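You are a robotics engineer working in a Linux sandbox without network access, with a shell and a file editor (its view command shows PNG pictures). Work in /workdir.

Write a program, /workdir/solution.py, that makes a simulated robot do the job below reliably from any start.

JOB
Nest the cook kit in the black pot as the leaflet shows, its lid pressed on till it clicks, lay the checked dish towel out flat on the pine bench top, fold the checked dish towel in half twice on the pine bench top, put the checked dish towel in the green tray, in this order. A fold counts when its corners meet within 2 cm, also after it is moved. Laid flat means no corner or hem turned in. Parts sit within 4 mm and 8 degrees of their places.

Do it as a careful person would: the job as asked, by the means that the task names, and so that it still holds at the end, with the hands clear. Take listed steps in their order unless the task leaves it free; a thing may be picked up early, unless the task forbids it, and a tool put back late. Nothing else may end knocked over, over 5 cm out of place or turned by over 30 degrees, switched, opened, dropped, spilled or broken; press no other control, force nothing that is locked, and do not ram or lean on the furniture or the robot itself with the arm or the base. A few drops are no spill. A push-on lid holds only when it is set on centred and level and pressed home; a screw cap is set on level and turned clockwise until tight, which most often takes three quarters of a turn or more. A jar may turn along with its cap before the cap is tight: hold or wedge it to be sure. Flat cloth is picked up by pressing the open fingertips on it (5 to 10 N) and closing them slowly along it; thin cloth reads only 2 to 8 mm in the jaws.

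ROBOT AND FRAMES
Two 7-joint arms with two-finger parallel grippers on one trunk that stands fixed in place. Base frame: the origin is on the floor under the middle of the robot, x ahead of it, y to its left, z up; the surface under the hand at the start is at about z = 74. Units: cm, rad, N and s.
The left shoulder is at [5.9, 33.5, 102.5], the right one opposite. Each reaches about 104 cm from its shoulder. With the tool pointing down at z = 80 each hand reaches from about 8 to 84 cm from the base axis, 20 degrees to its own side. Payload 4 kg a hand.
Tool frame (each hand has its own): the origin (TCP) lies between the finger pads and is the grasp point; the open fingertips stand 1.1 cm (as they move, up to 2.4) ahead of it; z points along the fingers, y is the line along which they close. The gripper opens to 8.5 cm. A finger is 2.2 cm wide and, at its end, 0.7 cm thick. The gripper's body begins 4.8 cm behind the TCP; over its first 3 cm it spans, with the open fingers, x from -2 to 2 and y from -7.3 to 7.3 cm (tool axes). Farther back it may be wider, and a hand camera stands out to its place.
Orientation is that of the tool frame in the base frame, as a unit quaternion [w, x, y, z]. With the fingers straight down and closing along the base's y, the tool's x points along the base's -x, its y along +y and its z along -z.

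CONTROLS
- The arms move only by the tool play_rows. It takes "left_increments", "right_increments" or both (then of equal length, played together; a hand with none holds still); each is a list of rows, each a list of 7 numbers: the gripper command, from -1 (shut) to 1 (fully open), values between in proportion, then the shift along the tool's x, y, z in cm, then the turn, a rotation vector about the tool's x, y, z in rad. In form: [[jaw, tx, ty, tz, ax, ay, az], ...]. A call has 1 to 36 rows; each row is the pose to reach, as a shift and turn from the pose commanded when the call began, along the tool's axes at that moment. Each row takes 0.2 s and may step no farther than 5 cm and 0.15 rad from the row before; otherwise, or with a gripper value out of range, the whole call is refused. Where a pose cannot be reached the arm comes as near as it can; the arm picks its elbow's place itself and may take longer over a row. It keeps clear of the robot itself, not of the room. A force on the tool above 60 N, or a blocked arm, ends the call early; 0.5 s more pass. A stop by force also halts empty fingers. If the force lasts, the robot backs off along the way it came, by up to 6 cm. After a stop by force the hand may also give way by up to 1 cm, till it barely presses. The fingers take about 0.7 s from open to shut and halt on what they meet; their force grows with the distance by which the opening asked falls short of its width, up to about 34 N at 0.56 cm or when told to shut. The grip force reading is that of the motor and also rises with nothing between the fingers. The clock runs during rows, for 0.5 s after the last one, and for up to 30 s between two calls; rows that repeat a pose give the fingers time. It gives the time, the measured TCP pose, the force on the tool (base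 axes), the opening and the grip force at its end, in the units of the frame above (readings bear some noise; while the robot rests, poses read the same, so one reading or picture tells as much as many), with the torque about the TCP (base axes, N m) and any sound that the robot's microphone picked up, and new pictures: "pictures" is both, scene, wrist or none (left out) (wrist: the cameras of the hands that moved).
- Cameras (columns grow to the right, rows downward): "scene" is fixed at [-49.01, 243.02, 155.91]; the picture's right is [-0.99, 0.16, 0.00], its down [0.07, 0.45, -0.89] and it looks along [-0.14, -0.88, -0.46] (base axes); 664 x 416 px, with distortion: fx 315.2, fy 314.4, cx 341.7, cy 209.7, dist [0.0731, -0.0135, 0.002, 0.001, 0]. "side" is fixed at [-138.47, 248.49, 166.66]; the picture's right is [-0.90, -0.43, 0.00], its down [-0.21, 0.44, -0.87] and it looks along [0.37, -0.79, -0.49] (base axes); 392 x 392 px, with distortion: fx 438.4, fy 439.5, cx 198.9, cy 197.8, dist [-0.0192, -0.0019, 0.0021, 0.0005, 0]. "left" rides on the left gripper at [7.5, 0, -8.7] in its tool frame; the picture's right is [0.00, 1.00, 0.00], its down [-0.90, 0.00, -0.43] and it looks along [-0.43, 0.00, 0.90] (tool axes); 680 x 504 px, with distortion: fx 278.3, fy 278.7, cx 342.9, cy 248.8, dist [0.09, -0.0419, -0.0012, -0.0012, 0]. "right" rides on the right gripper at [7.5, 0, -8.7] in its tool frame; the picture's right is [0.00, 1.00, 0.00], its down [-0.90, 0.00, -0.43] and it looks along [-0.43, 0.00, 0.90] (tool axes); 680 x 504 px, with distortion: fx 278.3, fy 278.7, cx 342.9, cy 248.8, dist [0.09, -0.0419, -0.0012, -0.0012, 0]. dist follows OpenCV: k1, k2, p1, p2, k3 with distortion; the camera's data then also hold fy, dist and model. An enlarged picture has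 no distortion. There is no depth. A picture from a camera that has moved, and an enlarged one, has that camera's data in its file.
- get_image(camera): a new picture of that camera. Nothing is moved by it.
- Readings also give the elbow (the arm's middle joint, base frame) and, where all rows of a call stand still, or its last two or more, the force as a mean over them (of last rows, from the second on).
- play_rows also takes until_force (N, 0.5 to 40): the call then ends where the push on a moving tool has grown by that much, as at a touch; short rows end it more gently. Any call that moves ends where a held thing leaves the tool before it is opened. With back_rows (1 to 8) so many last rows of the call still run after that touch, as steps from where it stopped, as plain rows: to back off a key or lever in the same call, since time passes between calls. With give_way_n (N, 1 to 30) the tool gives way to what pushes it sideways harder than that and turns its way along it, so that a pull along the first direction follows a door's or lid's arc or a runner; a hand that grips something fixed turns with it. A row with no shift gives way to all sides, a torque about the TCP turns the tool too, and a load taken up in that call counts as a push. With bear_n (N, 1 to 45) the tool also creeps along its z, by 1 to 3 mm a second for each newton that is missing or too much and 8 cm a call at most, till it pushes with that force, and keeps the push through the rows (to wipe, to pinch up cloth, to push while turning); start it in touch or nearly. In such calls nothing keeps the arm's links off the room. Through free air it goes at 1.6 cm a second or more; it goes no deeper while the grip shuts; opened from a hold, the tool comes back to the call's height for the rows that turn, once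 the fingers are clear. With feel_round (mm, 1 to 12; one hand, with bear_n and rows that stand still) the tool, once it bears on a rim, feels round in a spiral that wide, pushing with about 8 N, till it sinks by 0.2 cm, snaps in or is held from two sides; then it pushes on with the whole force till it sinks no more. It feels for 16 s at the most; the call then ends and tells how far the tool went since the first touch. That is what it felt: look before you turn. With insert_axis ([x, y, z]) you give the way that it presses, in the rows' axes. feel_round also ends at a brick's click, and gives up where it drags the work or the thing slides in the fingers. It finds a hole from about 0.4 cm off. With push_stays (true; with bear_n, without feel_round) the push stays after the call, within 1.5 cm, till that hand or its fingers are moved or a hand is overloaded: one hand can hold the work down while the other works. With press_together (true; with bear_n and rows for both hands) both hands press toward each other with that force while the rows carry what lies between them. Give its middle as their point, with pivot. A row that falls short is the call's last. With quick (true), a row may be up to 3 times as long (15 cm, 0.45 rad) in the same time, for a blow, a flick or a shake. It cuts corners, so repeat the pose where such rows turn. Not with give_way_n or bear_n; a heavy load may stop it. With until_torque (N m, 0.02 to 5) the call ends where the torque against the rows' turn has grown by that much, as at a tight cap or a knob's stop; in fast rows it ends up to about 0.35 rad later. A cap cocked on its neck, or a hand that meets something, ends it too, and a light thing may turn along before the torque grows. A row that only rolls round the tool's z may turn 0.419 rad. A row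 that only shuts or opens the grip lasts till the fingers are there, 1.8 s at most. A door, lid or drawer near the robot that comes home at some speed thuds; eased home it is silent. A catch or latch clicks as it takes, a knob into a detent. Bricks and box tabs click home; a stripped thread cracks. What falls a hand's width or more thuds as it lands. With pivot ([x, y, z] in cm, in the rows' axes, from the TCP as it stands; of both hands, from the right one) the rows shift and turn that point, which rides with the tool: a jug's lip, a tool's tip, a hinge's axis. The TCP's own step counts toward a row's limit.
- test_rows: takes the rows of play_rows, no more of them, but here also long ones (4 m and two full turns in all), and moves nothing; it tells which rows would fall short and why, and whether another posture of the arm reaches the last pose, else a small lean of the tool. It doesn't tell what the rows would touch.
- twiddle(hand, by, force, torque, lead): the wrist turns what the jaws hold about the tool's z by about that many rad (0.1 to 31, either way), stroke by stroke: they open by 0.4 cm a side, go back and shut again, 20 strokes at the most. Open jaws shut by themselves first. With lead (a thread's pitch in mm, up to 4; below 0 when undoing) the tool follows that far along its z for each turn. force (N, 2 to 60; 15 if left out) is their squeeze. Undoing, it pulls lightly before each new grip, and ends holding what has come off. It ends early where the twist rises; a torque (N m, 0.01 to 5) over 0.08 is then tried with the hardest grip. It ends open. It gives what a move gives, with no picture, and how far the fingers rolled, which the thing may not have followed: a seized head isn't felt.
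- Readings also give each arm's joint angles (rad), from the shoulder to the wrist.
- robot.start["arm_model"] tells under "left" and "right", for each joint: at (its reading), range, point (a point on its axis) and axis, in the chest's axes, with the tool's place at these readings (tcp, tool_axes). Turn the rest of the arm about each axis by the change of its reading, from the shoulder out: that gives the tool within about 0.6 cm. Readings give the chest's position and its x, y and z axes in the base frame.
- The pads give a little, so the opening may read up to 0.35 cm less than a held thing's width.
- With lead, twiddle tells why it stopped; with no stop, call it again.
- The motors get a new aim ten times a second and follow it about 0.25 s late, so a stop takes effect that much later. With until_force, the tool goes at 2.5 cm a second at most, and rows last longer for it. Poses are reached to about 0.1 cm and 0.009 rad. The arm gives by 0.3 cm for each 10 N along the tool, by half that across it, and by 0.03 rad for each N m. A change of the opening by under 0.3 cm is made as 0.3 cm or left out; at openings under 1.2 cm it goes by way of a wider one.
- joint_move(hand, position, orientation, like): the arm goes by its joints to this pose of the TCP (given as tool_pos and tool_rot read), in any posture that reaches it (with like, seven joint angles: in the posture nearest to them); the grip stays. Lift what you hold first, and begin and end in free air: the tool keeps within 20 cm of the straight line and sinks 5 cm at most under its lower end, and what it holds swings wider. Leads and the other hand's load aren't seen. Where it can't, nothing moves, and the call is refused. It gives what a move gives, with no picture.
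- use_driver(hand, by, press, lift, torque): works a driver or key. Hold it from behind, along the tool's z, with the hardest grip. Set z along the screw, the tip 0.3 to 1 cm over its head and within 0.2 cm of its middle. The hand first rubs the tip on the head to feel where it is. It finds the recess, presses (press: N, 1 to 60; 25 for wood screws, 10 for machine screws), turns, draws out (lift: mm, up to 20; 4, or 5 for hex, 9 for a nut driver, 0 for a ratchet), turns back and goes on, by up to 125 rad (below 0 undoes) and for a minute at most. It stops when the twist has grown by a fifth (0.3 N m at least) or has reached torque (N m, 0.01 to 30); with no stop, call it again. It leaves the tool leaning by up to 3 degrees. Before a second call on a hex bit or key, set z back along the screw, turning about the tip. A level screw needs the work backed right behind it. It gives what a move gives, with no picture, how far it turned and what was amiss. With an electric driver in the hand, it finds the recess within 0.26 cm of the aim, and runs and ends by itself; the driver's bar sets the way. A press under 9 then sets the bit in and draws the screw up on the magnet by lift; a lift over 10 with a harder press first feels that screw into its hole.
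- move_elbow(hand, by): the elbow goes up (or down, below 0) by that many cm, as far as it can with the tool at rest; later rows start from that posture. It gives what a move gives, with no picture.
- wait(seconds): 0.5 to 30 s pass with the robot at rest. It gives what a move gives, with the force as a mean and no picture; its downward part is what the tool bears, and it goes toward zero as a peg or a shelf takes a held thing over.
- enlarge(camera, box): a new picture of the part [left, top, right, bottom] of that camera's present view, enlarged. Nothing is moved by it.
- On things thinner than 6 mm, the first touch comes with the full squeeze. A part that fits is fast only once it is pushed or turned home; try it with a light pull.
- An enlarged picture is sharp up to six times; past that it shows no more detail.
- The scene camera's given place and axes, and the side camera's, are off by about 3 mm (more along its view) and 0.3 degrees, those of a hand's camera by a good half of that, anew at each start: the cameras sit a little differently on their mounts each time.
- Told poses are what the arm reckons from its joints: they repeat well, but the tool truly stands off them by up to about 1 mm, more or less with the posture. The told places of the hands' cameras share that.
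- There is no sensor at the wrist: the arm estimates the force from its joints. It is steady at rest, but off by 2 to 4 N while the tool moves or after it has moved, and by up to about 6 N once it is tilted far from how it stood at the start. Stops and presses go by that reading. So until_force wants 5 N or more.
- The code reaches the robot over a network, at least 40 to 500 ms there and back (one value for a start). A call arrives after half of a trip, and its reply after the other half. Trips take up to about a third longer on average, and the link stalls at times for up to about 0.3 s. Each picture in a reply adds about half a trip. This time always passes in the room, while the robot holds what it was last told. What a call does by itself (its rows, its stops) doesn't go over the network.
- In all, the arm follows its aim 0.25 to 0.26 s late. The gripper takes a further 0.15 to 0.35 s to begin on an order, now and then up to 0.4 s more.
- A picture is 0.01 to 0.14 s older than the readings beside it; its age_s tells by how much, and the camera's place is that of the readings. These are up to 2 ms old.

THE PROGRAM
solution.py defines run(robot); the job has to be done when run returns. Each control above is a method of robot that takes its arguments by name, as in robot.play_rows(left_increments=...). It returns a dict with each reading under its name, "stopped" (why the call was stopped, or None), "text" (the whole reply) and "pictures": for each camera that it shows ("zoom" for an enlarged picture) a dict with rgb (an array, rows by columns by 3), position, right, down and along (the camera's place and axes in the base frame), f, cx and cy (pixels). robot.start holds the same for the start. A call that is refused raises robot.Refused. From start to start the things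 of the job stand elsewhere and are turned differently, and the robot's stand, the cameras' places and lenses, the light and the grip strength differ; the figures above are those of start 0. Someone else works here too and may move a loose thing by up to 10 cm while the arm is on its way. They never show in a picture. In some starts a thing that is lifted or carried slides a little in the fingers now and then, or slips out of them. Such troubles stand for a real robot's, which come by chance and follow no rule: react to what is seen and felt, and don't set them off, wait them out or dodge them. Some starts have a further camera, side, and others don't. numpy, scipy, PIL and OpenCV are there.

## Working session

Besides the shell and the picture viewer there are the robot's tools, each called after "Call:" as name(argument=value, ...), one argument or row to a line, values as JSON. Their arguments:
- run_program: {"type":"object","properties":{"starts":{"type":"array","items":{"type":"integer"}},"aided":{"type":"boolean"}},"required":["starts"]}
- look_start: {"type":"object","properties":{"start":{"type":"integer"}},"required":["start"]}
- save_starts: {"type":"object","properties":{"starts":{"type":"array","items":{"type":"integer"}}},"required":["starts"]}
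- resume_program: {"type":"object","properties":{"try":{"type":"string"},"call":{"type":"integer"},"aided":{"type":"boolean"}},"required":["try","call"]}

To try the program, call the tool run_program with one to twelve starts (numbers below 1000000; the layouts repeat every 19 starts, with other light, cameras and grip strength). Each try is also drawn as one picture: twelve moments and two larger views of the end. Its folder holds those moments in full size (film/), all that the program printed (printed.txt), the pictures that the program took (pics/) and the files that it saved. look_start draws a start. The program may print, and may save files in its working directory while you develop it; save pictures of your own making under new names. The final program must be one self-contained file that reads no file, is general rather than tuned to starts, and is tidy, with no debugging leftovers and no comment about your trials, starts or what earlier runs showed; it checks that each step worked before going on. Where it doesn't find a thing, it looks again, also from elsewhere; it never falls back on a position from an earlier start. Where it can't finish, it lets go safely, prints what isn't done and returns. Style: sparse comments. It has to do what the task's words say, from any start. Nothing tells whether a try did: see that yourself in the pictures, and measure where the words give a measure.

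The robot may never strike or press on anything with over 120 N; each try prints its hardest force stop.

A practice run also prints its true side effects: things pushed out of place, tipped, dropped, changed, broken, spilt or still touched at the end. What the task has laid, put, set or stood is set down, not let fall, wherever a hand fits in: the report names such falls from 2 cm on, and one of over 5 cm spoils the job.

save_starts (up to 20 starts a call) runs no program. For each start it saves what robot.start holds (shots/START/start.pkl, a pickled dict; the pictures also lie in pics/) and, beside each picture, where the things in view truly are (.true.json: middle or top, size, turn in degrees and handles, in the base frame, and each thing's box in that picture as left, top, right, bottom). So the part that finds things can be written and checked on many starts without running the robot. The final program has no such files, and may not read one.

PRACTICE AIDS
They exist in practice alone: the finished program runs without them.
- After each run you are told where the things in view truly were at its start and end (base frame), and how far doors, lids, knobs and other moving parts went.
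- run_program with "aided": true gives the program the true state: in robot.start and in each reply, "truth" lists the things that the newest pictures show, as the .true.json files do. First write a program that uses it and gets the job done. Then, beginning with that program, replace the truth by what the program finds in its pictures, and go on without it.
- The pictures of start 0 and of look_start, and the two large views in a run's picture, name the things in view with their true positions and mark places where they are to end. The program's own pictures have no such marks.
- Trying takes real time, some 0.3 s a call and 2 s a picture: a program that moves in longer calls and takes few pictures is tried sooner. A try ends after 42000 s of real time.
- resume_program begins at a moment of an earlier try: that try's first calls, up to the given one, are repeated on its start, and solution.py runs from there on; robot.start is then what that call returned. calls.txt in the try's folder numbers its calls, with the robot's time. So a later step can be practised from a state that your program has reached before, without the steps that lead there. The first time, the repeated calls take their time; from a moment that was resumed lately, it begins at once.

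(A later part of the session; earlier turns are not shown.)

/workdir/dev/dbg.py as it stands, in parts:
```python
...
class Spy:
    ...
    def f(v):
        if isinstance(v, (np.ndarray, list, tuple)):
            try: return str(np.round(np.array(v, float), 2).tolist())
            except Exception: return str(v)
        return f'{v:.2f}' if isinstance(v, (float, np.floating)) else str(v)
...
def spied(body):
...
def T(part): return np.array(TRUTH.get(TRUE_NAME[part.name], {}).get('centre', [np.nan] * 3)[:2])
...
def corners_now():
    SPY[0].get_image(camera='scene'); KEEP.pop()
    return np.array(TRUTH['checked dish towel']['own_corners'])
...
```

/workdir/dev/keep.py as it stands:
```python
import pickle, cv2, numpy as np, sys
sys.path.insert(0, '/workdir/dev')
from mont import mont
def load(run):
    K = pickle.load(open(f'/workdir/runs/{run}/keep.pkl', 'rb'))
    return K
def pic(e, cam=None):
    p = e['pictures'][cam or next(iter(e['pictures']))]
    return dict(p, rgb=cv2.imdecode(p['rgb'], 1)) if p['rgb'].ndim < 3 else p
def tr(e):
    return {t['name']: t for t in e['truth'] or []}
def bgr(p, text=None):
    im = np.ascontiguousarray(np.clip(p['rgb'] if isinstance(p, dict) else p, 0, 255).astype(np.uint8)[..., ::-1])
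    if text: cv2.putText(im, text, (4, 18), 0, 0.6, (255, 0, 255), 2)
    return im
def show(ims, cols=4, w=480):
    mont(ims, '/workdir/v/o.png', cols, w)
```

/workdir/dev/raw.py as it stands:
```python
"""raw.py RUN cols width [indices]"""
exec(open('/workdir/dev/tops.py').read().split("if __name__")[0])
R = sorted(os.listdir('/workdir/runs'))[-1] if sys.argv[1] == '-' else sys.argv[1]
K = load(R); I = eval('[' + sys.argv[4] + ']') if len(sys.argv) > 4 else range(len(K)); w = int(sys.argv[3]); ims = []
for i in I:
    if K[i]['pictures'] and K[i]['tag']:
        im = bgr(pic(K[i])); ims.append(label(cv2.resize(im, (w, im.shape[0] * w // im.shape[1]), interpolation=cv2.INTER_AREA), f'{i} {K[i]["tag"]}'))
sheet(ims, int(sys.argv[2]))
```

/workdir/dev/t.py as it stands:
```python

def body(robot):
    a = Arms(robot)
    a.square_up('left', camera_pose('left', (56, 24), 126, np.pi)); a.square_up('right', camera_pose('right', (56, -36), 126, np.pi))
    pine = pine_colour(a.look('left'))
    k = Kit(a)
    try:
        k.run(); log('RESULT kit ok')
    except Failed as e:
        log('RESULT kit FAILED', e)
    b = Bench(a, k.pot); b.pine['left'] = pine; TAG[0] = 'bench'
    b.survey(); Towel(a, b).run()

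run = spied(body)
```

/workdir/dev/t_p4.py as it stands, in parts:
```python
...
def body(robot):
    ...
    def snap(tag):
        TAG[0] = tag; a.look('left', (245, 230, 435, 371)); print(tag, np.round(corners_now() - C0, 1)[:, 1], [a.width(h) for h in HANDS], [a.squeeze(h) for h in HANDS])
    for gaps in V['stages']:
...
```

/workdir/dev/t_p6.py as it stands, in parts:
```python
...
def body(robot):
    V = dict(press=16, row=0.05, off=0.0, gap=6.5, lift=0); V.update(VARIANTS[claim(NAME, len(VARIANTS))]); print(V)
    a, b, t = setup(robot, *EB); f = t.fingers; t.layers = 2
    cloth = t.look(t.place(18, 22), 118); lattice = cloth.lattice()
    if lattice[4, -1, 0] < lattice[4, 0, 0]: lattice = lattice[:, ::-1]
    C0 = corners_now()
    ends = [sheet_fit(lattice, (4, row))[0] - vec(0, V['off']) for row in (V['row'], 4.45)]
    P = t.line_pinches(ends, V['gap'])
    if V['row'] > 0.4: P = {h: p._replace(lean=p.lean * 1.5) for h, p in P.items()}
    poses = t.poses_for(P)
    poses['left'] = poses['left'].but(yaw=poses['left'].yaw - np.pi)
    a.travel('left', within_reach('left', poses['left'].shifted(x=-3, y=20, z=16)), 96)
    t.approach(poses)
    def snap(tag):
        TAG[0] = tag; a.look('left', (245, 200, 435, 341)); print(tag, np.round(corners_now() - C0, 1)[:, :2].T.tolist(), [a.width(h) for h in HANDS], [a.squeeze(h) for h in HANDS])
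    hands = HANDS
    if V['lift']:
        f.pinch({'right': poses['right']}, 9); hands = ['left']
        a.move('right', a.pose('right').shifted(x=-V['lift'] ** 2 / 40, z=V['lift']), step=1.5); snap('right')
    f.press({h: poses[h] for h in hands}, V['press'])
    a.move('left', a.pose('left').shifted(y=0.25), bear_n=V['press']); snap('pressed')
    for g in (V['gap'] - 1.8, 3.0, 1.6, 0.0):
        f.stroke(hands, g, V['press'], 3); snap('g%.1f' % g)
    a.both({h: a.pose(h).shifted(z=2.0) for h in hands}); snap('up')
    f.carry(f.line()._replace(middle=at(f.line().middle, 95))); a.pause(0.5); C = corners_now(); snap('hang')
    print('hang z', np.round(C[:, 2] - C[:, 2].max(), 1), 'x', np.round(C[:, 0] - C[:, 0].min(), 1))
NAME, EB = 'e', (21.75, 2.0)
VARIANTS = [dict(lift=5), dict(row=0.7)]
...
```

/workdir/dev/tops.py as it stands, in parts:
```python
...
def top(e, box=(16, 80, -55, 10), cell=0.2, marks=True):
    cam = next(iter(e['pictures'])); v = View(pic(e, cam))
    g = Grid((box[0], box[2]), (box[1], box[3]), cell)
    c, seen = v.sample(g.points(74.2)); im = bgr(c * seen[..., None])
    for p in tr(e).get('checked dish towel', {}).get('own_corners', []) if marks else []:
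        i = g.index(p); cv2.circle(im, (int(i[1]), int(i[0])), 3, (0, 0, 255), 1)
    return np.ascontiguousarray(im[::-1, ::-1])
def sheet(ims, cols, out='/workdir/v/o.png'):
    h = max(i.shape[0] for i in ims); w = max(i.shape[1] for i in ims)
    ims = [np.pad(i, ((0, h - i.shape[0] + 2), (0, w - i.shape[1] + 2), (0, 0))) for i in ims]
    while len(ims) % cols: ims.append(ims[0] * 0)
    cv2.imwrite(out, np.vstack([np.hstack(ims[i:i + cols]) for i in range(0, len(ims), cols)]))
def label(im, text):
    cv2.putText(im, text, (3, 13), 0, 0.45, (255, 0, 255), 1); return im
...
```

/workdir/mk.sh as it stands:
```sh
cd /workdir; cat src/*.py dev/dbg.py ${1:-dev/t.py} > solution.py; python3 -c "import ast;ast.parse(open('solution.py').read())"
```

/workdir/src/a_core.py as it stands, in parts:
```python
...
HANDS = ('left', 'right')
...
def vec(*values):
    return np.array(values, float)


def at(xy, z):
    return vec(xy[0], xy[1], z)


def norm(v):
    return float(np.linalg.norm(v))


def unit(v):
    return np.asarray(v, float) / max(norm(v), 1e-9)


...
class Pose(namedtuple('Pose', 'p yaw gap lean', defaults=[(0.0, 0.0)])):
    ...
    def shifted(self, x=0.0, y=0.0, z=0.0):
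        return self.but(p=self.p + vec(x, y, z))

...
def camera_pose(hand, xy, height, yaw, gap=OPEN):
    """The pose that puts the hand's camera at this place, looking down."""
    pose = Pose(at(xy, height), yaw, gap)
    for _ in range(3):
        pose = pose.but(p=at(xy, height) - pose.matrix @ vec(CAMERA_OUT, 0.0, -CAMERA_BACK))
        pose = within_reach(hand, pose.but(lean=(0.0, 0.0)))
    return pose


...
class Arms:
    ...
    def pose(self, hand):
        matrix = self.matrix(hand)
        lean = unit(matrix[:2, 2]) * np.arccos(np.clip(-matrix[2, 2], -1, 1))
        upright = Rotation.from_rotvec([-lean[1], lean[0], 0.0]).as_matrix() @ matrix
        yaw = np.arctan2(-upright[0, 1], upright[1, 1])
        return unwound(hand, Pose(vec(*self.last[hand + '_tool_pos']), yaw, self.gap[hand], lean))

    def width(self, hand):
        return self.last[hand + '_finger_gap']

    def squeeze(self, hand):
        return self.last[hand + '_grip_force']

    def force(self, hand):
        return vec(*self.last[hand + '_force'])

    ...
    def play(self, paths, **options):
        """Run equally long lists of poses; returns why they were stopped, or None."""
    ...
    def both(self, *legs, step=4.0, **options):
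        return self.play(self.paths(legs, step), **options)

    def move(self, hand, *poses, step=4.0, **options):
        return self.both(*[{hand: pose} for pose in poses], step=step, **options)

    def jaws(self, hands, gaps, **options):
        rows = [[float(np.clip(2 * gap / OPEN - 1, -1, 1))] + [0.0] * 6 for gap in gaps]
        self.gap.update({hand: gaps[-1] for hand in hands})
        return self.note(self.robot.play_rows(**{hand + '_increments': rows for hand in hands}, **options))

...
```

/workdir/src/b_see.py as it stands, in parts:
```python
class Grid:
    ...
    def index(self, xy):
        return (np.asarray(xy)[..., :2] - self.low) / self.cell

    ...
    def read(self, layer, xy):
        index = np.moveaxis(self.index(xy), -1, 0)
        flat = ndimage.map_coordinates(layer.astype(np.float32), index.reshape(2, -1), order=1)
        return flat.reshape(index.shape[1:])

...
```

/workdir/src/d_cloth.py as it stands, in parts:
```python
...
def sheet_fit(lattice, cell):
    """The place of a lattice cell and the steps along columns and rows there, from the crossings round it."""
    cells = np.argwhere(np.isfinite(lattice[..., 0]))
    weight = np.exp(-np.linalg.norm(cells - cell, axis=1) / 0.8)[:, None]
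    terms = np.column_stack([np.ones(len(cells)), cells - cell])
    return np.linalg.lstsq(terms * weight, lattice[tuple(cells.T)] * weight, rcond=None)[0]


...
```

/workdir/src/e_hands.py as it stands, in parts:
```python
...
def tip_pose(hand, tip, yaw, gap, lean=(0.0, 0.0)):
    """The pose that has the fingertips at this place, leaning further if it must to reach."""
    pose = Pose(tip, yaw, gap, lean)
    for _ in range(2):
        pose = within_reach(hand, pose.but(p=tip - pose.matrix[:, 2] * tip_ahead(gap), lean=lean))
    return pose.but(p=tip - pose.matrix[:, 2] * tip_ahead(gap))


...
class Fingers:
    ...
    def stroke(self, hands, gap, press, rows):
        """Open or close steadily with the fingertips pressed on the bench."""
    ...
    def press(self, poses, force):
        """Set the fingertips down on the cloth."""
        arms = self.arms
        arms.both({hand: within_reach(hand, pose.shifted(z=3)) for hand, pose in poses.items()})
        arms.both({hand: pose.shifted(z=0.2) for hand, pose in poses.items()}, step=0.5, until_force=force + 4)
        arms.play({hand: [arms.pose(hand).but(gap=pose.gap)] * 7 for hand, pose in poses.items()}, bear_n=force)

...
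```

View /workdir/v/o.png

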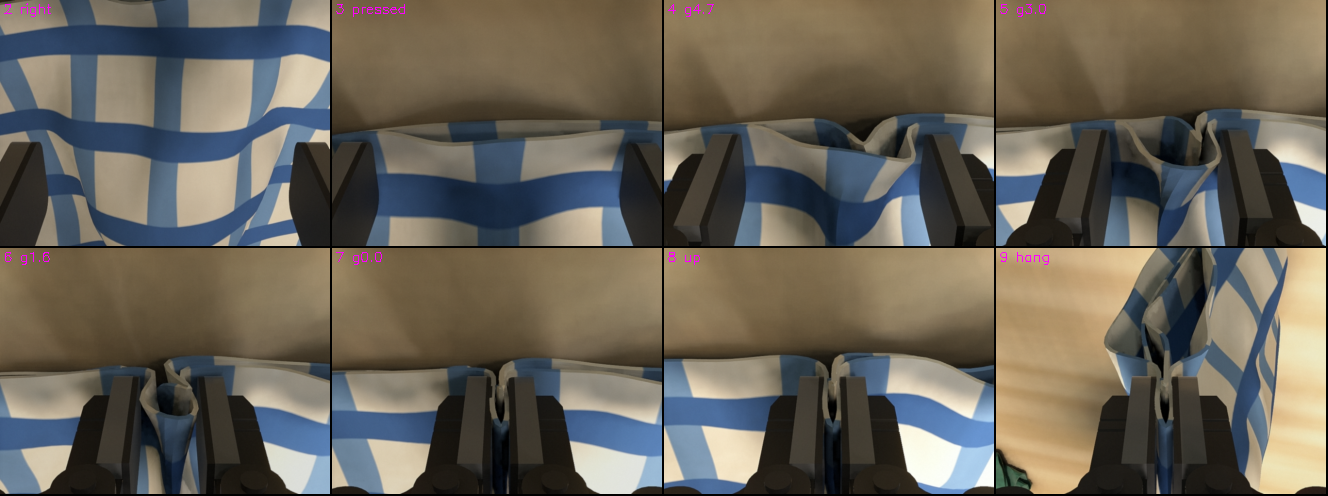

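Call:
resume_program(
  try="072_start120",
  call=231,
  aided=true,
)

```text
start 120: the program ran to its end; ended at 544 s after 34 calls; force stops 0; side effects: camp tray was pushed out of place; camp towel is still touched; picture: runs/085_start120/film.png
truly, at the start (base frame, cm): windscreen ring middle [52.2, 21.5, 77.7], turned -166.0 degrees; brass dish middle [29.2, 27.1, 75.9], turned 143.0 degrees; purple can stove middle [41.5, 24.5, 77.2], turned -90.0 degrees; orange flame cover middle [41.3, 7.5, 76.7], turned -90.0 degrees; white fuel measure middle [40.5, 16.2, 75.7], turned -90.0 degrees; billy lid middle [31.3, 10.0, 76.3], turned -90.0 degrees; checked dish towel middle [52.2, -15.7, 76.6], its own corners [[53.8, -29.5, 74.1], [48.5, -17.7, 74.1], [58.5, -6.3, 74.1], [48.2, -20.0, 77.8]], 16% lying open; pine bench top top [61.5, -20.5, 74.0], turned 90.0 degrees; camp tray top [43.7, -54.5, 74.4], turned -82.0 degrees; black billy pot middle [52.3, 8.8, 78.8], turned -90.0 degrees; cook kit board middle [42.5, 16.0, 75.0], turned -90.0 degrees; green tray middle [43.7, -54.5, 75.5], turned -82.0 degrees; cook kit leaflet middle [88.7, -26.8, 87.3], turned -91.0 degrees
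truly, at the end (base frame, cm): billy lid middle [52.6, 8.7, 83.4], turned -90.0 degrees; checked dish towel middle [39.7, -21.4, 88.0], its own corners [[30.9, -20.7, 77.6], [29.4, -19.8, 80.1], [29.2, -18.8, 80.1], [30.0, -21.1, 80.3]], 5% lying open; pine bench top top [61.5, -20.5, 74.0], turned 90.0 degrees; camp tray top [38.7, -66.5, 74.4], turned -90.0 degrees; black billy pot middle [52.6, 8.7, 78.8], turned -90.0 degrees; cook kit leaflet middle [88.7, -26.8, 87.3], turned -91.0 degrees; cook kit board middle [42.5, 16.0, 75.0], turned -90.0 degrees; green camp t-shirt middle [71.1, -56.0, 77.5], its own corners (two of the hem, then the upper outer ends) [[79.2, -56.5, 74.2], [71.6, -58.3, 74.1], [69.5, -46.2, 74.1], [77.2, -63.3, 74.3]], the middle of its top edge [61.9, -50.7, 74.2], 17% lying open
{'press': 16, 'row': 0.7, 'off': 0.0, 'gap': 6.5, 'lift': 0}
pressed [[0.0, -0.1, -0.1, 0.0], [0.0, -0.4, -0.4, 0.0]] [6.68, 6.68] [5.2, 5.0]
g4.7 [[0.1, -0.4, -0.4, 0.1], [0.8, -1.6, -1.5, 0.8]] [4.76, 4.65] [4.1, 5.0]
g3.0 [[0.1, 0.1, 0.1, 0.1], [1.8, -2.0, -1.9, 1.8]] [2.9, 2.9] [3.3, 2.6]
g1.6 [[0.3, 0.1, 0.1, 0.2], [2.1, -3.0, -2.8, 2.4]] [1.5, 1.57] [2.7, 3.0]
g0.0 [[0.5, 0.1, 0.1, 0.4], [2.3, -3.2, -3.0, 2.8]] [0.8, 0.49] [13.6, 5.0]
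up [[0.6, 0.3, 0.3, 0.3], [2.5, -2.7, -2.5, 3.4]] [0.32, 0.45] [30.7, 5.0]
hang [[1.7, 0.0, 0.2, 0.8], [19.2, -15.7, -14.8, 18.1]] [0.32, 0.45] [30.5, 4.9]
hang z [-2.7 -0.1 -0.2  0. ] x [1.8 0.2 0.  0.8]
```

```bash
cd /workdir && for r in runs/072*; do echo "== ${r##*start} $(grep -h 'pick gap1' $r/log.txt | sed 's/.*gap1//' | tr '\n' ' ')"; grep -h "RESULT flat\|RESULT hang\|RESULT fold1\|RESULT quartered" $r/log.txt | sed 's/^\[[^]]*\] RESULT //; s/, /,/g' | tail -5 | cut -c1-120; done
```

```text
== 112  4.00 
flat shear 0.51 diag [55.23,54.58]
hang bottom-top L [1.5,1.4,-0.6] R [0.8,0.0,-0.1]
fold1 bottom-top L [-0.7,1.5,-1.3] R [0.1,-0.3,-0.5]
hang [[-1.2,1.0,0.7],[1.2,-0.1,1.5],[0.1,-1.8,-2.2],[-0.1,0.9,0.0]]
quartered max 3.8 [[0.6,0.8,0.2],[1.1,0.5,-0.2],[-1.7,-2.0,0.2],[0.1,0.7,-0.1]] at [37.2,3.6,0.3] top 3.2
== 113  4.00 
flat shear -0.02 diag [55.72,55.75]
hang bottom-top L [0.5,0.1,-0.2] R [0.9,-0.1,0.0]
fold1 bottom-top L [0.0,0.0,-0.4] R [0.4,-0.6,-0.9]
hang [[1.1,0.0,-0.2],[-0.6,-0.5,-0.4],[-1.9,0.2,0.4],[1.3,0.2,0.2]]
quartered max 1.9 [[0.2,0.2,-0.3],[-0.8,-0.3,-0.0],[-0.3,-0.0,0.9],[1.0,0.2,-0.5]] at [33.7,6.4,0.5] top 3.1
== 114  4.00 
flat shear 0.42 diag [55.4,54.87]
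hang bottom-top L [1.4,-0.8,-0.2] R [-2.7,0.5,-0.4]
fold1 bottom-top L [-0.1,-0.7,-0.5] R [0.5,-0.8,-0.4]
hang [[2.1,0.3,1.1],[-1.5,0.9,0.9],[-0.6,-0.2,-1.0],[0.0,-1.1,-0.9]]
quartered max 2.9 [[1.4,0.5,-0.3],[0.9,0.9,0.5],[-1.2,-0.3,0.1],[-1.0,-1.2,-0.3]] at [31.1,-1.5,0.4] top 2.5
== 115  4.00 
flat shear 0.82 diag [56.03,55.0]
hang bottom-top L [-0.4,1.1,-0.1] R [1.7,-1.0,-0.4]
fold1 bottom-top L [0.3,-0.6,-0.5] R [-0.3,-1.2,-0.8]
hang [[1.5,0.6,0.7],[-1.5,0.5,1.3],[-0.8,0.0,-1.0],[0.9,-1.2,-1.1]]
quartered max 2.9 [[1.1,0.8,-0.4],[1.0,0.3,1.1],[-1.1,0.1,-0.1],[-1.0,-1.1,-0.5]] at [37.8,2.5,0.6] top 2.3
== 116  4.00 
flat shear 0.28 diag [56.08,55.72]
hang bottom-top L [-1.9,0.7,-0.1] R [0.2,-0.7,0.0]
fold1 bottom-top L [0.1,-0.4,-0.1] R [-0.1,-0.5,-0.1]
hang [[-0.9,-1.7,-2.4],[-0.3,0.5,0.6],[1.4,0.7,0.8],[-0.4,0.4,0.9]]
quartered max 4.6 [[-2.5,-1.7,-0.0],[0.9,0.6,0.0],[1.3,0.9,-0.2],[0.5,0.3,0.2]] at [41.8,3.8,0.2] top 2.1
== 117  4.00 
flat shear 1.96 diag [55.79,53.3]
hang bottom-top L [-1.6,1.9,-1.8] R [-1.8,0.5,-0.3]
fold1 bottom-top L [0.2,-0.8,-0.5] R [0.4,-0.7,-0.6]
hang [[0.3,-0.7,-2.4],[-0.5,-1.0,0.7],[1.0,0.3,0.9],[-0.9,1.3,0.7]]
quartered max 4.1 [[-2.6,-0.8,-0.0],[0.7,-0.7,-0.0],[1.4,0.1,-0.3],[0.5,1.3,0.4]] at [32.1,4.0,0.4] top 1.9
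== 118  4.00 
flat shear -0.17 diag [55.55,55.76]
hang bottom-top L [0.1,-0.2,-0.2] R [2.9,-0.1,0.0]
fold1 bottom-top L [0.1,0.0,-0.2] R [0.6,-0.4,-0.4]
hang [[-1.2,1.1,0.4],[0.3,0.0,0.8],[0.3,-0.2,0.4],[0.7,-1.0,-1.6]]
quartered max 3.3 [[0.2,1.2,0.2],[1.0,0.1,-0.0],[0.7,-0.2,0.1],[-2.0,-1.2,-0.2]] at [37.8,-3.4,0.3] top 1.8
== 119  4.00 
flat shear -0.48 diag [55.33,55.94]
hang bottom-top L [-0.4,-0.1,-0.1] R [-1.2,-0.2,0.0]
fold1 bottom-top L [0.3,0.1,-0.5] R [0.2,-0.2,-0.1]
hang [[-1.2,-0.2,0.2],[1.0,-0.3,0.2],[0.1,1.0,-0.2],[0.1,-0.3,-0.2]]
quartered max 4.2 [[-1.0,0.6,0.1],[2.6,-1.4,0.1],[-0.5,0.0,-0.1],[-1.0,0.6,-0.1]] at [34.2,4.2,0.2] top 3.9
== 120  4.80 
flat shear 0.43 diag [55.27,54.74]
hang bottom-top L [-1.8,0.2,-0.3] R [-0.6,0.8,-0.3]
fold1 bottom-top L [0.4,-0.2,-0.1] R [0.1,-0.7,-0.1]
hang [[-0.8,-1.5,-2.3],[0.4,0.2,0.5],[1.6,0.9,1.0],[-1.0,0.2,0.9]]
quartered max 4.4 [[-2.5,-1.4,-0.1],[0.7,0.2,0.0],[1.2,0.9,-0.1],[0.7,0.3,0.1]] at [31.6,-2.1,0.2] top 1.9
== 121  4.80 
flat shear -0.18 diag [55.4,55.62]
hang bottom-top L [0.1,-0.1,0.0] R [-1.1,-0.3,-0.1]
fold1 bottom-top L [0.1,-0.1,-0.2] R [0.7,-0.5,-1.2]
hang [[-1.9,1.8,1.0],[0.9,-0.7,0.8],[1.2,-1.5,-1.0],[-0.2,0.5,-1.0]]
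quartered max 4.0 [[0.8,2.0,0.5],[1.1,-0.6,-0.2],[-0.6,-1.7,-0.2],[-1.2,0.2,-0.2]] at [36.0,-2.0,0.3] top 2.0
== 122  4.00 
flat shear -0.01 diag [55.44,55.46]
hang bottom-top L [1.8,-0.3,0.0] R [-3.1,0.0,-0.2]
fold1 bottom-top L [0.3,-0.1,-0.9] R [0.3,-0.4,-0.1]
hang [[-0.2,-0.1,-0.4],[0.2,-0.2,-0.1],[1.8,0.5,0.3],[-1.6,-0.2,0.2]]
quartered max 1.6 [[-0.5,-0.3,0.2],[0.2,-0.1,-0.0],[0.8,0.4,-0.5],[-0.3,-0.2,0.4]] at [33.0,5.6,0.5] top 2.1
== 123  4.80 
flat shear 0.36 diag [54.9,54.45]
hang bottom-top L [-1.3,0.3,-0.1] R [-1.0,0.7,-0.1]
fold1 bottom-top L [0.1,0.0,-0.2] R [0.1,-0.8,-0.9]
hang [[-0.3,-1.8,-2.5],[0.0,0.5,0.5],[1.0,1.0,0.9],[-0.8,0.5,1.1]]
quartered max 4.9 [[-2.5,-2.0,-0.4],[0.6,0.8,-0.1],[1.3,1.2,-0.4],[0.7,0.0,0.8]] at [32.1,2.0,0.5] top 1.9
```

```bash
cd /workdir && for r in runs/072*; do echo "== ${r##*start} $(grep -h "RESULT hang b\|RESULT laid b\|RESULT fold1\|aim back" $r/log.txt | sed 's/^\[[^]]*\] RESULT //; s/, /,/g; s/bottom-top//' | tail -4 | tr '\n' '|')"; done; grep -h -B3 -A12 "RESULT aim back" runs/072_start116/log.txt | tail -18 | cut -c1-150
```

```text
== 112 aim back [0.24,0.11]|hang  L [1.5,1.4,-0.6] R [0.8,0.0,-0.1]|laid  L [-0.7,1.5,-1.3] R [0.0,-0.3,-0.5]|fold1  L [-0.7,1.5,-1.3] R [0.1,-0.3,-0.5]|
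== 113 aim back [-0.01,0.19]|hang  L [0.5,0.1,-0.2] R [0.9,-0.1,0.0]|laid  L [0.0,-0.1,-0.4] R [0.4,-0.5,-0.9]|fold1  L [0.0,0.0,-0.4] R [0.4,-0.6,-0.9]|
== 114 aim back [-0.04,-0.19]|hang  L [1.4,-0.8,-0.2] R [-2.7,0.5,-0.4]|laid  L [-0.1,-0.7,-0.5] R [0.5,-0.8,-0.5]|fold1  L [-0.1,-0.7,-0.5] R [0.5,-0.8,-0.4]|
== 115 aim back [0.01,0.26]|hang  L [-0.4,1.1,-0.1] R [1.7,-1.0,-0.4]|laid  L [0.3,-0.6,-0.5] R [-0.3,-1.2,-0.9]|fold1  L [0.3,-0.6,-0.5] R [-0.3,-1.2,-0.8]|
== 116 aim back [-0.3,0.03]|hang  L [-1.9,0.7,-0.1] R [0.2,-0.7,0.0]|laid  L [0.1,-0.4,-0.1] R [-0.1,-0.5,-0.1]|fold1  L [0.1,-0.4,-0.1] R [-0.1,-0.5,-0.1]|
== 117 aim back [-1.12,-0.57]|hang  L [-1.6,1.9,-1.8] R [-1.8,0.5,-0.3]|laid  L [0.2,-0.8,-0.5] R [0.4,-0.7,-0.5]|fold1  L [0.2,-0.8,-0.5] R [0.4,-0.7,-0.6]|
== 118 aim back [-0.08,-0.01]|hang  L [0.1,-0.2,-0.2] R [2.9,-0.1,0.0]|laid  L [0.1,0.0,-0.2] R [0.7,-0.4,-0.4]|fold1  L [0.1,0.0,-0.2] R [0.6,-0.4,-0.4]|
== 119 aim back [0.1,-0.11]|hang  L [-0.4,-0.1,-0.1] R [-1.2,-0.2,0.0]|laid  L [0.3,0.1,-0.5] R [0.2,-0.2,-0.1]|fold1  L [0.3,0.1,-0.5] R [0.2,-0.2,-0.1]|
== 120 aim back [-0.53,-0.35]|hang  L [-1.8,0.2,-0.3] R [-0.6,0.8,-0.3]|laid  L [0.4,-0.3,-0.1] R [0.1,-0.7,-0.1]|fold1  L [0.4,-0.2,-0.1] R [0.1,-0.7,-0.1]|
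== 121 aim back [0.1,-0.07]|hang  L [0.1,-0.1,0.0] R [-1.1,-0.3,-0.1]|laid  L [0.1,-0.1,-0.2] R [0.7,-0.5,-1.3]|fold1  L [0.1,-0.1,-0.2] R [0.7,-0.5,-1.2]|
== 122 aim back [-0.16,-0.18]|hang  L [1.8,-0.3,0.0] R [-3.1,0.0,-0.2]|laid  L [0.3,-0.1,-0.9] R [0.3,-0.4,-0.1]|fold1  L [0.3,-0.1,-0.9] R [0.3,-0.4,-0.1]|
== 123 aim back [-0.0,-0.18]|hang  L [-1.3,0.3,-0.1] R [-1.0,0.7,-0.1]|laid  L [0.1,0.0,-0.2] R [0.1,-0.8,-0.9]|fold1  L [0.1,0.0,-0.2] R [0.1,-0.8,-0.9]|
[286 563s p57] RESULT pick gap1 4.00
[288 567s p58]   shift [0.13, -0.04] 0.98
[289 567s p59]   shift [-0.21, -0.08] 0.96
[289 567s p59] RESULT aim back [-0.3, 0.03]
[294 584s p59]   pinched l 0.24/25 r 0.28/9
[295 586s p59]   pinched l 0.24/25 r 0.24/20
[299 594s p59] RESULT hang bottom-top L [-1.9, 0.7, -0.1] R [0.2, -0.7, 0.0]
[302 602s p59] RESULT laid bottom-top L [0.1, -0.4, -0.1] R [-0.1, -0.5, -0.1]
[308 614s p60] state towel 39,-32,0.2 39,4,0.1 39,4,0.2 40,-32,0.3 0.51 top 0.8 sides 0.5 35.6 0.4 35.5
[308 614s p60]   sees [9.0, 5.0] 45
[308 614s p60] RESULT fold1 bottom-top L [0.1, -0.4, -0.1] R [-0.1, -0.5, -0.1]
[308 614s p60]   outline [21.4, 35.4]
[310 619s p61]   shift [0.17, -0.17] 1.00
[311 619s p62]   shift [0.0, -0.08] 0.97
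[316 632s p62]   pinched l 0.84/22 r 0.40/25
[317 634s p62]   pinched l 0.36/25 r 0.40/25
```

```bash
cd /workdir && cat dev/lib.py; python3 - <<'EOF'
exec(open('/workdir/dev/tops.py').read().split("if __name__")[0])
import glob
ims = []
for R in sorted(glob.glob('/workdir/runs/072*')):
    K = load(os.path.basename(R)); I = [i for i, e in enumerate(K) if e['tag'] == 'fold2' and e['pictures']]
    e = K[I[0] - 1]; c = np.array(tr(e)['checked dish towel']['own_corners']).mean(0)
    ims.append(label(top(e, (c[0] - 3, c[0] + 25, c[1] - 21, c[1] + 21), 0.125, True), R[-3:]))
sheet(ims, 4)
EOF
```

```text
import glob, sys
sys.path.insert(0, '/workdir/dev')
exec(''.join(open(f).read() for f in sorted(glob.glob('/workdir/src/*.py'))))
from keep import *
def log(*a): pass
TAG = ['']
```

View /workdir/v/o.png

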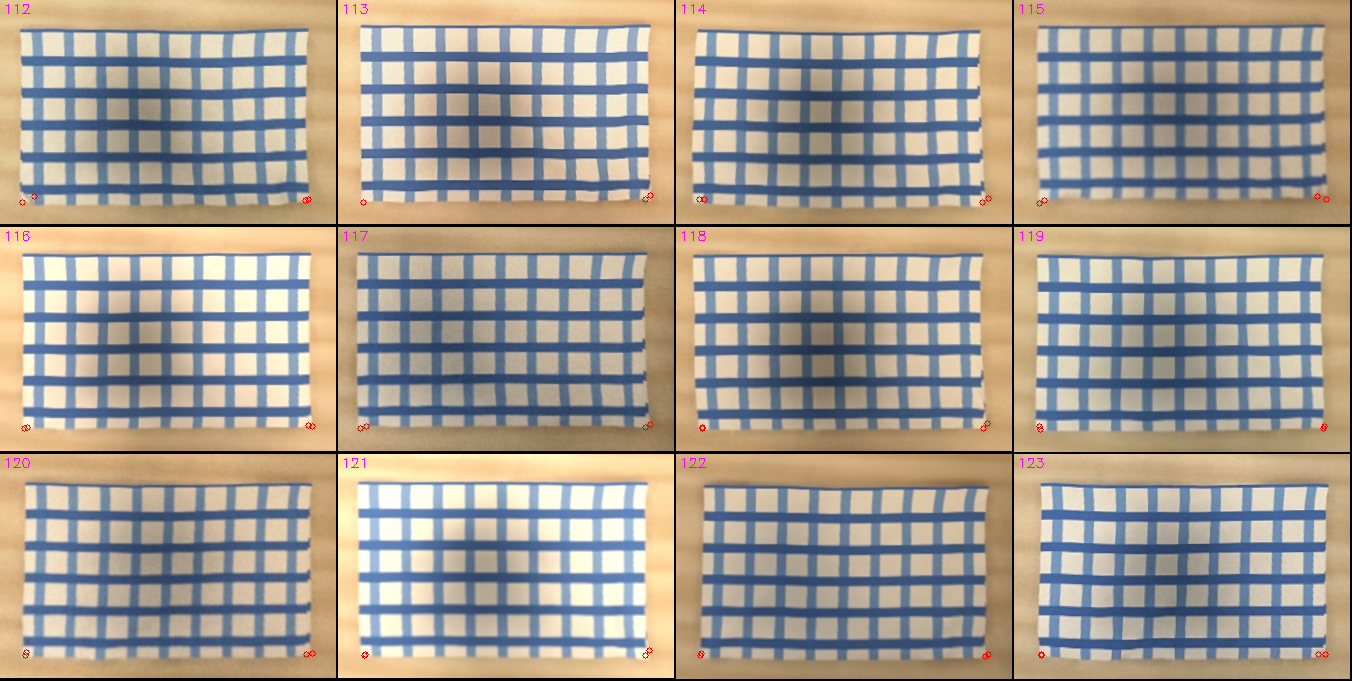

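```bash
cd /workdir && python3 - <<'EOF'
s = open('dev/t_p6.py').read()
s = s.replace("ends = [sheet_fit(lattice, (4, row))[0] - vec(0, V['off']) for row in (V['row'], 4.45)]", "ends = [sheet_fit(lattice, (4, row))[0] - vec(0, off) for row, off in ((V['row'], V['off']), (4.45, 0))]")
s = s.replace("    f.press({h: poses[h] for h in hands}, V['press'])\n    a.move('left', a.pose('left').shifted(y=0.25), bear_n=V['press']); snap('pressed')", "    f.press({h: poses[h] for h in hands}, 7); snap('pressed')")
s = s.replace("        f.stroke(hands, g, V['press'], 3); snap('g%.1f' % g)", "        f.stroke(hands, g, 7 if g > 4 else V['press'], 3); snap('g%.1f' % g)\n        if g > 4: a.play({h: [a.pose(h)] * 7 for h in hands}, bear_n=V['press']); snap('firm')")
s = s.replace("np.round(corners_now() - C0, 1)[:, :2].T.tolist()", "np.round(corners_now() - C0, 1)[:, 1]")
s = s[:s.index("NAME, EB")] + """NAME, EB = 'f', (21.75, 2.0)
VARIANTS = [dict(off=0.6, row=0.15)]
run = spied(body)
"""
open('dev/t_p6.py', 'w').write(s)
EOF
sh mk.sh dev/t_p6.py
```

```text
(no output)
```

Call:
resume_program(
  try="072_start120",
  call=231,
  aided=true,
)

```text
start 120: the program ran to its end; ended at 542 s after 35 calls; force stops 0; side effects: camp tray was pushed out of place; camp towel is still touched; picture: runs/086_start120/film.png
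truly, at the start (base frame, cm): windscreen ring middle [52.2, 21.5, 77.7], turned -166.0 degrees; brass dish middle [29.2, 27.1, 75.9], turned 143.0 degrees; purple can stove middle [41.5, 24.5, 77.2], turned -90.0 degrees; orange flame cover middle [41.3, 7.5, 76.7], turned -90.0 degrees; white fuel measure middle [40.5, 16.2, 75.7], turned -90.0 degrees; billy lid middle [31.3, 10.0, 76.3], turned -90.0 degrees; checked dish towel middle [52.2, -15.7, 76.6], its own corners [[53.8, -29.5, 74.1], [48.5, -17.7, 74.1], [58.5, -6.3, 74.1], [48.2, -20.0, 77.8]], 16% lying open; pine bench top top [61.5, -20.5, 74.0], turned 90.0 degrees; camp tray top [43.7, -54.5, 74.4], turned -82.0 degrees; black billy pot middle [52.3, 8.8, 78.8], turned -90.0 degrees; cook kit board middle [42.5, 16.0, 75.0], turned -90.0 degrees; green tray middle [43.7, -54.5, 75.5], turned -82.0 degrees; cook kit leaflet middle [88.7, -26.8, 87.3], turned -91.0 degrees
truly, at the end (base frame, cm): billy lid middle [52.6, 8.7, 83.4], turned -90.0 degrees; checked dish towel middle [39.7, -21.9, 87.8], its own corners [[31.2, -22.9, 76.9], [29.4, -22.3, 79.6], [29.1, -20.5, 79.8], [29.3, -22.9, 80.4]], 5% lying open; pine bench top top [61.5, -20.5, 74.0], turned 90.0 degrees; camp tray top [38.7, -66.5, 74.4], turned -90.0 degrees; black billy pot middle [52.6, 8.7, 78.8], turned -90.0 degrees; cook kit leaflet middle [88.7, -26.8, 87.3], turned -91.0 degrees; green camp t-shirt middle [71.1, -56.0, 77.5], its own corners (two of the hem, then the upper outer ends) [[79.2, -56.5, 74.2], [71.6, -58.3, 74.1], [69.5, -46.2, 74.1], [77.2, -63.3, 74.3]], the middle of its top edge [61.9, -50.7, 74.2], 17% lying open
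{'press': 16, 'row': 0.15, 'off': 0.6, 'gap': 6.5, 'lift': 0}
pressed [ 0.  -0.1 -0.1  0. ] [6.54, 6.54] [1.0, 1.2]
g4.7 [ 0.7 -1.1 -1.   0.7] [4.72, 4.69] [2.5, 1.8]
firm [ 0.7 -1.1 -1.   0.7] [4.79, 4.76] [4.1, 3.8]
g3.0 [ 1.5 -2.2 -2.   1.5] [2.97, 2.97] [3.7, 3.0]
g1.6 [ 1.7 -2.7 -2.5  2.2] [1.57, 1.5] [3.2, 2.2]
g0.0 [ 2.  -3.3 -3.1  2.6] [0.53, 0.63] [5.5, 7.9]
up [ 2.  -3.2 -3.1  2.7] [0.45, 0.56] [3.5, 5.4]
hang [ 16.7 -18.4 -16.7  16. ] [0.45, 0.56] [3.6, 5.7]
hang z [-3.5 -0.8 -0.6  0. ] x [2.1 0.3 0.  0.2]
```

```bash
cd /workdir && python3 dev/raw.py - 4 330 "*range(2,10)"
```

```text
(no output)
```

View /workdir/v/o.png

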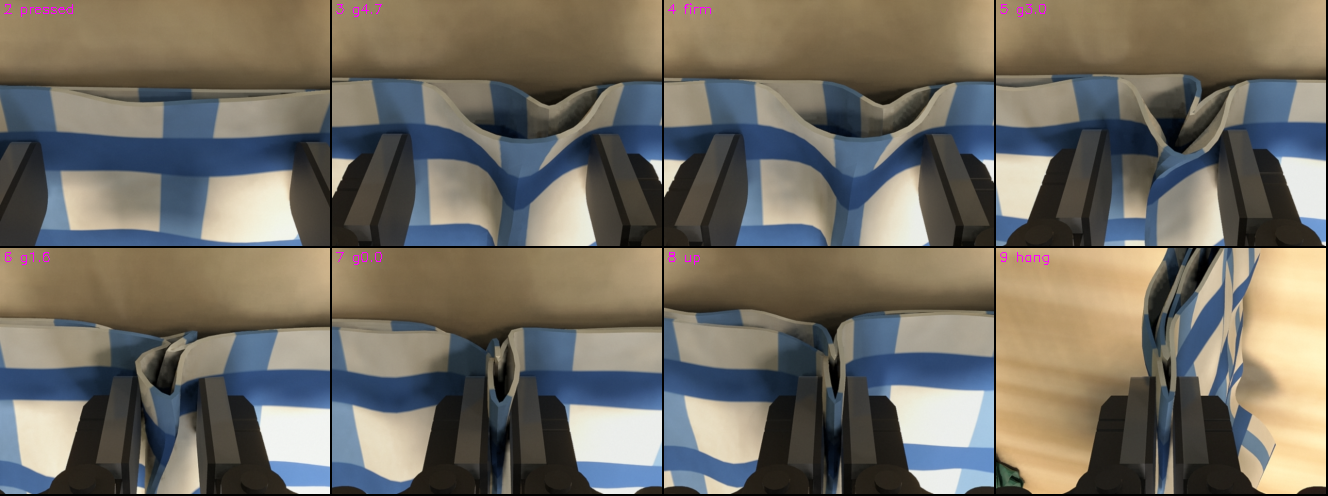

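```bash
cd /workdir && python3 - <<'EOF'
s = open('dev/t_p6.py').read()
a = s.index("    hands = HANDS\n"); b = s.index("    a.both({h: a.pose(h).shifted(z=2.0)")
s = s[:a] + """    f.press(poses, 9); hands = ['left']
    f.stroke(['right'], 0.0, 9, 10); a.move('right', a.pose('right').shifted(z=0.4)); snap('right')
    tip, foot = f.tip('right'), f.tip('left'); L = norm(tip - foot)
    if a.squeeze('right') < 15: a.jaws(['right'], [a.width('right') + 0.4, 0, 0])
    lean = a.pose('right').lean
    a.move('right', *[tip_pose('right', foot + at(unit((tip - foot)[:2]) * np.cos(q), np.sin(q)) * L, a.pose('right').yaw, 0.0, lean) for q in np.linspace(0, V['lift'], 5)[1:]], step=1.5); snap('lifted')
    print(a.force('right'), a.force('left'))
    for g in (V['gap'] - 1.6, 3.0, 1.6, 0.0):
        f.stroke(hands, g, V['press'], 3); snap('g%.1f' % g)
""" + s[b:]
s = s[:s.index("NAME, EB")] + """NAME, EB = 'g', (21.75, 2.0)
VARIANTS = [dict(off=0.3, row=0.15, lift=0.55, press=13)]
run = spied(body)
"""
open('dev/t_p7.py', 'w').write(s)
EOF
sh mk.sh dev/t_p7.py
```

```text
(no output)
```

Call:
resume_program(
  try="072_start120",
  call=231,
  aided=true,
)

```text
start 120: the program ran to its end; ended at 551 s after 38 calls; force stops 0; side effects: camp tray was pushed out of place; camp towel is still touched; picture: runs/087_start120/film.png
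truly, at the start (base frame, cm): windscreen ring middle [52.2, 21.5, 77.7], turned -166.0 degrees; brass dish middle [29.2, 27.1, 75.9], turned 143.0 degrees; purple can stove middle [41.5, 24.5, 77.2], turned -90.0 degrees; orange flame cover middle [41.3, 7.5, 76.7], turned -90.0 degrees; white fuel measure middle [40.5, 16.2, 75.7], turned -90.0 degrees; billy lid middle [31.3, 10.0, 76.3], turned -90.0 degrees; checked dish towel middle [52.2, -15.7, 76.6], its own corners [[53.8, -29.5, 74.1], [48.5, -17.7, 74.1], [58.5, -6.3, 74.1], [48.2, -20.0, 77.8]], 16% lying open; pine bench top top [61.5, -20.5, 74.0], turned 90.0 degrees; camp tray top [43.7, -54.5, 74.4], turned -82.0 degrees; black billy pot middle [52.3, 8.8, 78.8], turned -90.0 degrees; cook kit board middle [42.5, 16.0, 75.0], turned -90.0 degrees; green tray middle [43.7, -54.5, 75.5], turned -82.0 degrees; cook kit leaflet middle [88.7, -26.8, 87.3], turned -91.0 degrees
truly, at the end (base frame, cm): billy lid middle [52.6, 8.7, 83.4], turned -90.0 degrees; checked dish towel middle [38.0, -21.6, 87.9], its own corners [[27.9, -22.2, 78.5], [29.2, -22.1, 80.3], [28.4, -20.8, 80.6], [28.6, -22.5, 80.9]], 7% lying open; pine bench top top [61.5, -20.5, 74.0], turned 90.0 degrees; camp tray top [38.7, -66.5, 74.4], turned -90.0 degrees; black billy pot middle [52.6, 8.7, 78.8], turned -90.0 degrees; cook kit board middle [42.5, 16.0, 75.0], turned -90.0 degrees; cook kit leaflet middle [88.7, -26.8, 87.3], turned -91.0 degrees
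{'press': 13, 'row': 0.15, 'off': 0.3, 'gap': 6.5, 'lift': 0.55}
right [ 0.1 -0.3 -0.2  0.1] [6.61, 0.77] [1.9, 18.7]
lifted [ 0.2 -0.9 -0.7  0.2] [6.61, 0.73] [1.7, 17.3]
[-2.1  1.2 -1.6] [-0.3  1.1  8.6]
g4.9 [ 0.8 -1.5 -1.3  0.8] [4.83, 0.73] [3.9, 17.1]
g3.0 [ 1.7 -2.4 -2.3  1.7] [2.76, 0.66] [2.8, 16.9]
g1.6 [ 2.3 -3.  -2.8  2.3] [1.5, 0.66] [3.8, 16.5]
g0.0 [ 2.3 -3.3 -3.1  2.6] [0.56, 0.66] [5.1, 16.7]
up [ 2.3 -3.3 -3.1  2.6] [0.53, 0.66] [2.5, 16.9]
hang [ 17.5 -18.1 -17.   16.5] [0.38, 0.63] [30.6, 15.6]
hang z [-2.4 -0.6 -0.4  0. ] x [0.  1.2 0.4 0.6]
```

```bash
cd /workdir && python3 dev/raw.py - 4 330 "*range(2,10)"
```

```text
(no output)
```

View /workdir/v/o.png

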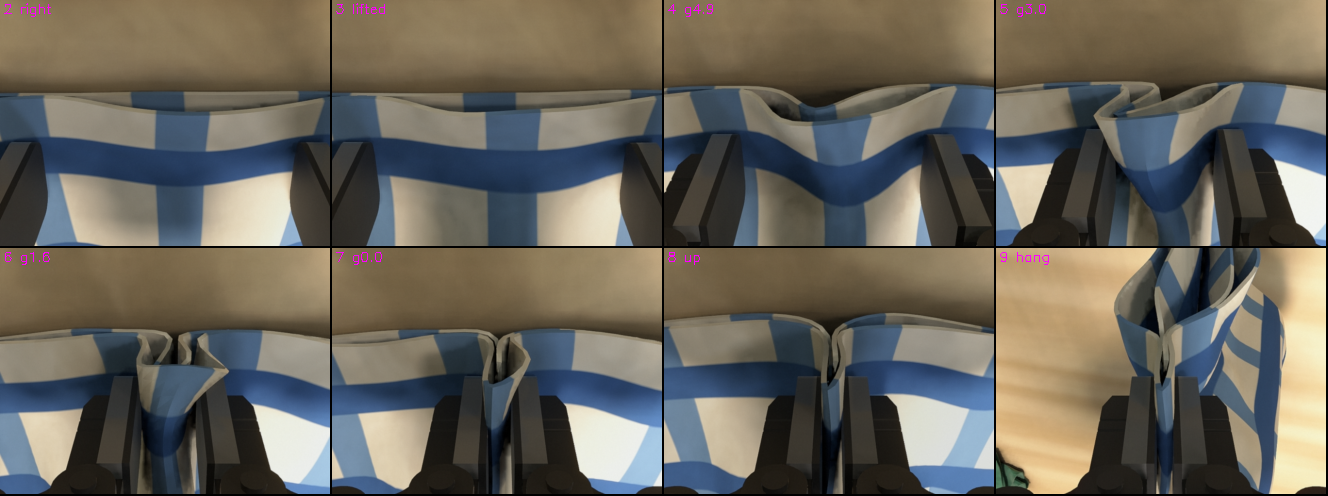

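```bash
cd /workdir && python3 - <<'EOF'
s = open('dev/t_p7.py').read()
s = s.replace("snap('right')", "pass").replace("snap('lifted')", "pass")
s = s.replace("    a.both({h: a.pose(h).shifted(z=2.0)", """    for _ in range(3):
        if a.squeeze('left') > 15 and a.width('left') < 0.62: break
        a.jaws(['left'], [a.width('left') + 0.35, 0, 0, 0], bear_n=V['press']); snap('again')
    a.both({h: a.pose(h).shifted(z=2.0)""").replace("NAME, EB = 'g'", "NAME, EB = 'h'")
open('dev/t_p7.py', 'w').write(s)
EOF
sh mk.sh dev/t_p7.py
```

```text
(no output)
```

Call:
resume_program(
  try="072_start120",
  call=231,
  aided=true,
)

```text
start 120: the program ran to its end; ended at 543 s after 34 calls; force stops 0; side effects: camp tray was pushed out of place; camp towel is still touched; picture: runs/088_start120/film.png
truly, at the start (base frame, cm): windscreen ring middle [52.2, 21.5, 77.7], turned -166.0 degrees; brass dish middle [29.2, 27.1, 75.9], turned 143.0 degrees; purple can stove middle [41.5, 24.5, 77.2], turned -90.0 degrees; orange flame cover middle [41.3, 7.5, 76.7], turned -90.0 degrees; white fuel measure middle [40.5, 16.2, 75.7], turned -90.0 degrees; billy lid middle [31.3, 10.0, 76.3], turned -90.0 degrees; checked dish towel middle [52.2, -15.7, 76.6], its own corners [[53.8, -29.5, 74.1], [48.5, -17.7, 74.1], [58.5, -6.3, 74.1], [48.2, -20.0, 77.8]], 16% lying open; pine bench top top [61.5, -20.5, 74.0], turned 90.0 degrees; camp tray top [43.7, -54.5, 74.4], turned -82.0 degrees; black billy pot middle [52.3, 8.8, 78.8], turned -90.0 degrees; cook kit board middle [42.5, 16.0, 75.0], turned -90.0 degrees; green tray middle [43.7, -54.5, 75.5], turned -82.0 degrees; cook kit leaflet middle [88.7, -26.8, 87.3], turned -91.0 degrees
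truly, at the end (base frame, cm): billy lid middle [52.6, 8.7, 83.4], turned -90.0 degrees; checked dish towel middle [37.8, -21.6, 88.2], its own corners [[26.5, -22.4, 79.6], [28.9, -22.5, 81.0], [28.1, -21.8, 81.1], [29.4, -23.4, 81.4]], 7% lying open; pine bench top top [61.5, -20.5, 74.0], turned 90.0 degrees; camp tray top [38.7, -66.5, 74.4], turned -90.0 degrees; black billy pot middle [52.6, 8.7, 78.8], turned -90.0 degrees; cook kit leaflet middle [88.7, -26.8, 87.3], turned -91.0 degrees; cook kit board middle [42.5, 16.0, 75.0], turned -90.0 degrees
{'press': 13, 'row': 0.15, 'off': 0.3, 'gap': 6.5, 'lift': 0.55}
[-1.8  3.4 -2.5] [-0.5  1.3  9.3]
g4.9 [ 0.7 -1.5 -1.4  0.7] [4.83, 0.73] [4.1, 18.4]
g3.0 [ 1.7 -2.4 -2.2  1.7] [2.8, 0.66] [2.5, 18.0]
g1.6 [ 1.9 -2.9 -2.7  2.2] [1.57, 0.66] [3.2, 17.9]
g0.0 [ 1.9 -3.3 -3.2  2.5] [0.45, 0.66] [30.7, 17.8]
up [ 2.2 -3.3 -3.2  2.8] [0.38, 0.66] [31.2, 17.3]
hang [ 17.4 -18.4 -17.9  15.7] [0.38, 0.63] [30.6, 16.3]
hang z [-1.8 -0.4 -0.3  0. ] x [0.  2.4 1.6 2.9]
```

```bash
cd /workdir && python3 dev/raw.py - 4 330 "*range(2,9)"
```

```text
Traceback (most recent call last):
  File "/workdir/dev/raw.py", line 6, in <module>
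    if K[i]['pictures'] and K[i]['tag']:
       ~^^^
IndexError: list index out of range
```

View /workdir/v/o.png

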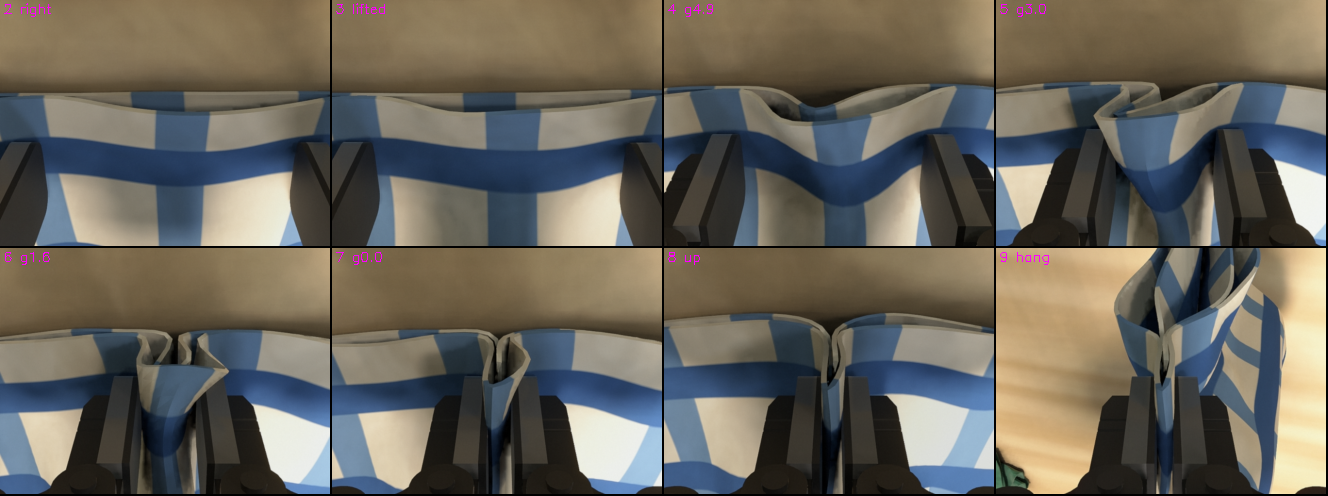

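```bash
cd /workdir && sed -i 's/    if K\[i\]\[.pictures.\] and K\[i\]\[.tag.\]:/    if i < len(K) and K[i]["pictures"] and K[i]["tag"]:/' dev/raw.py && python3 dev/raw.py - 4 330 "*range(2,9)"
```

```text
(no output)
```

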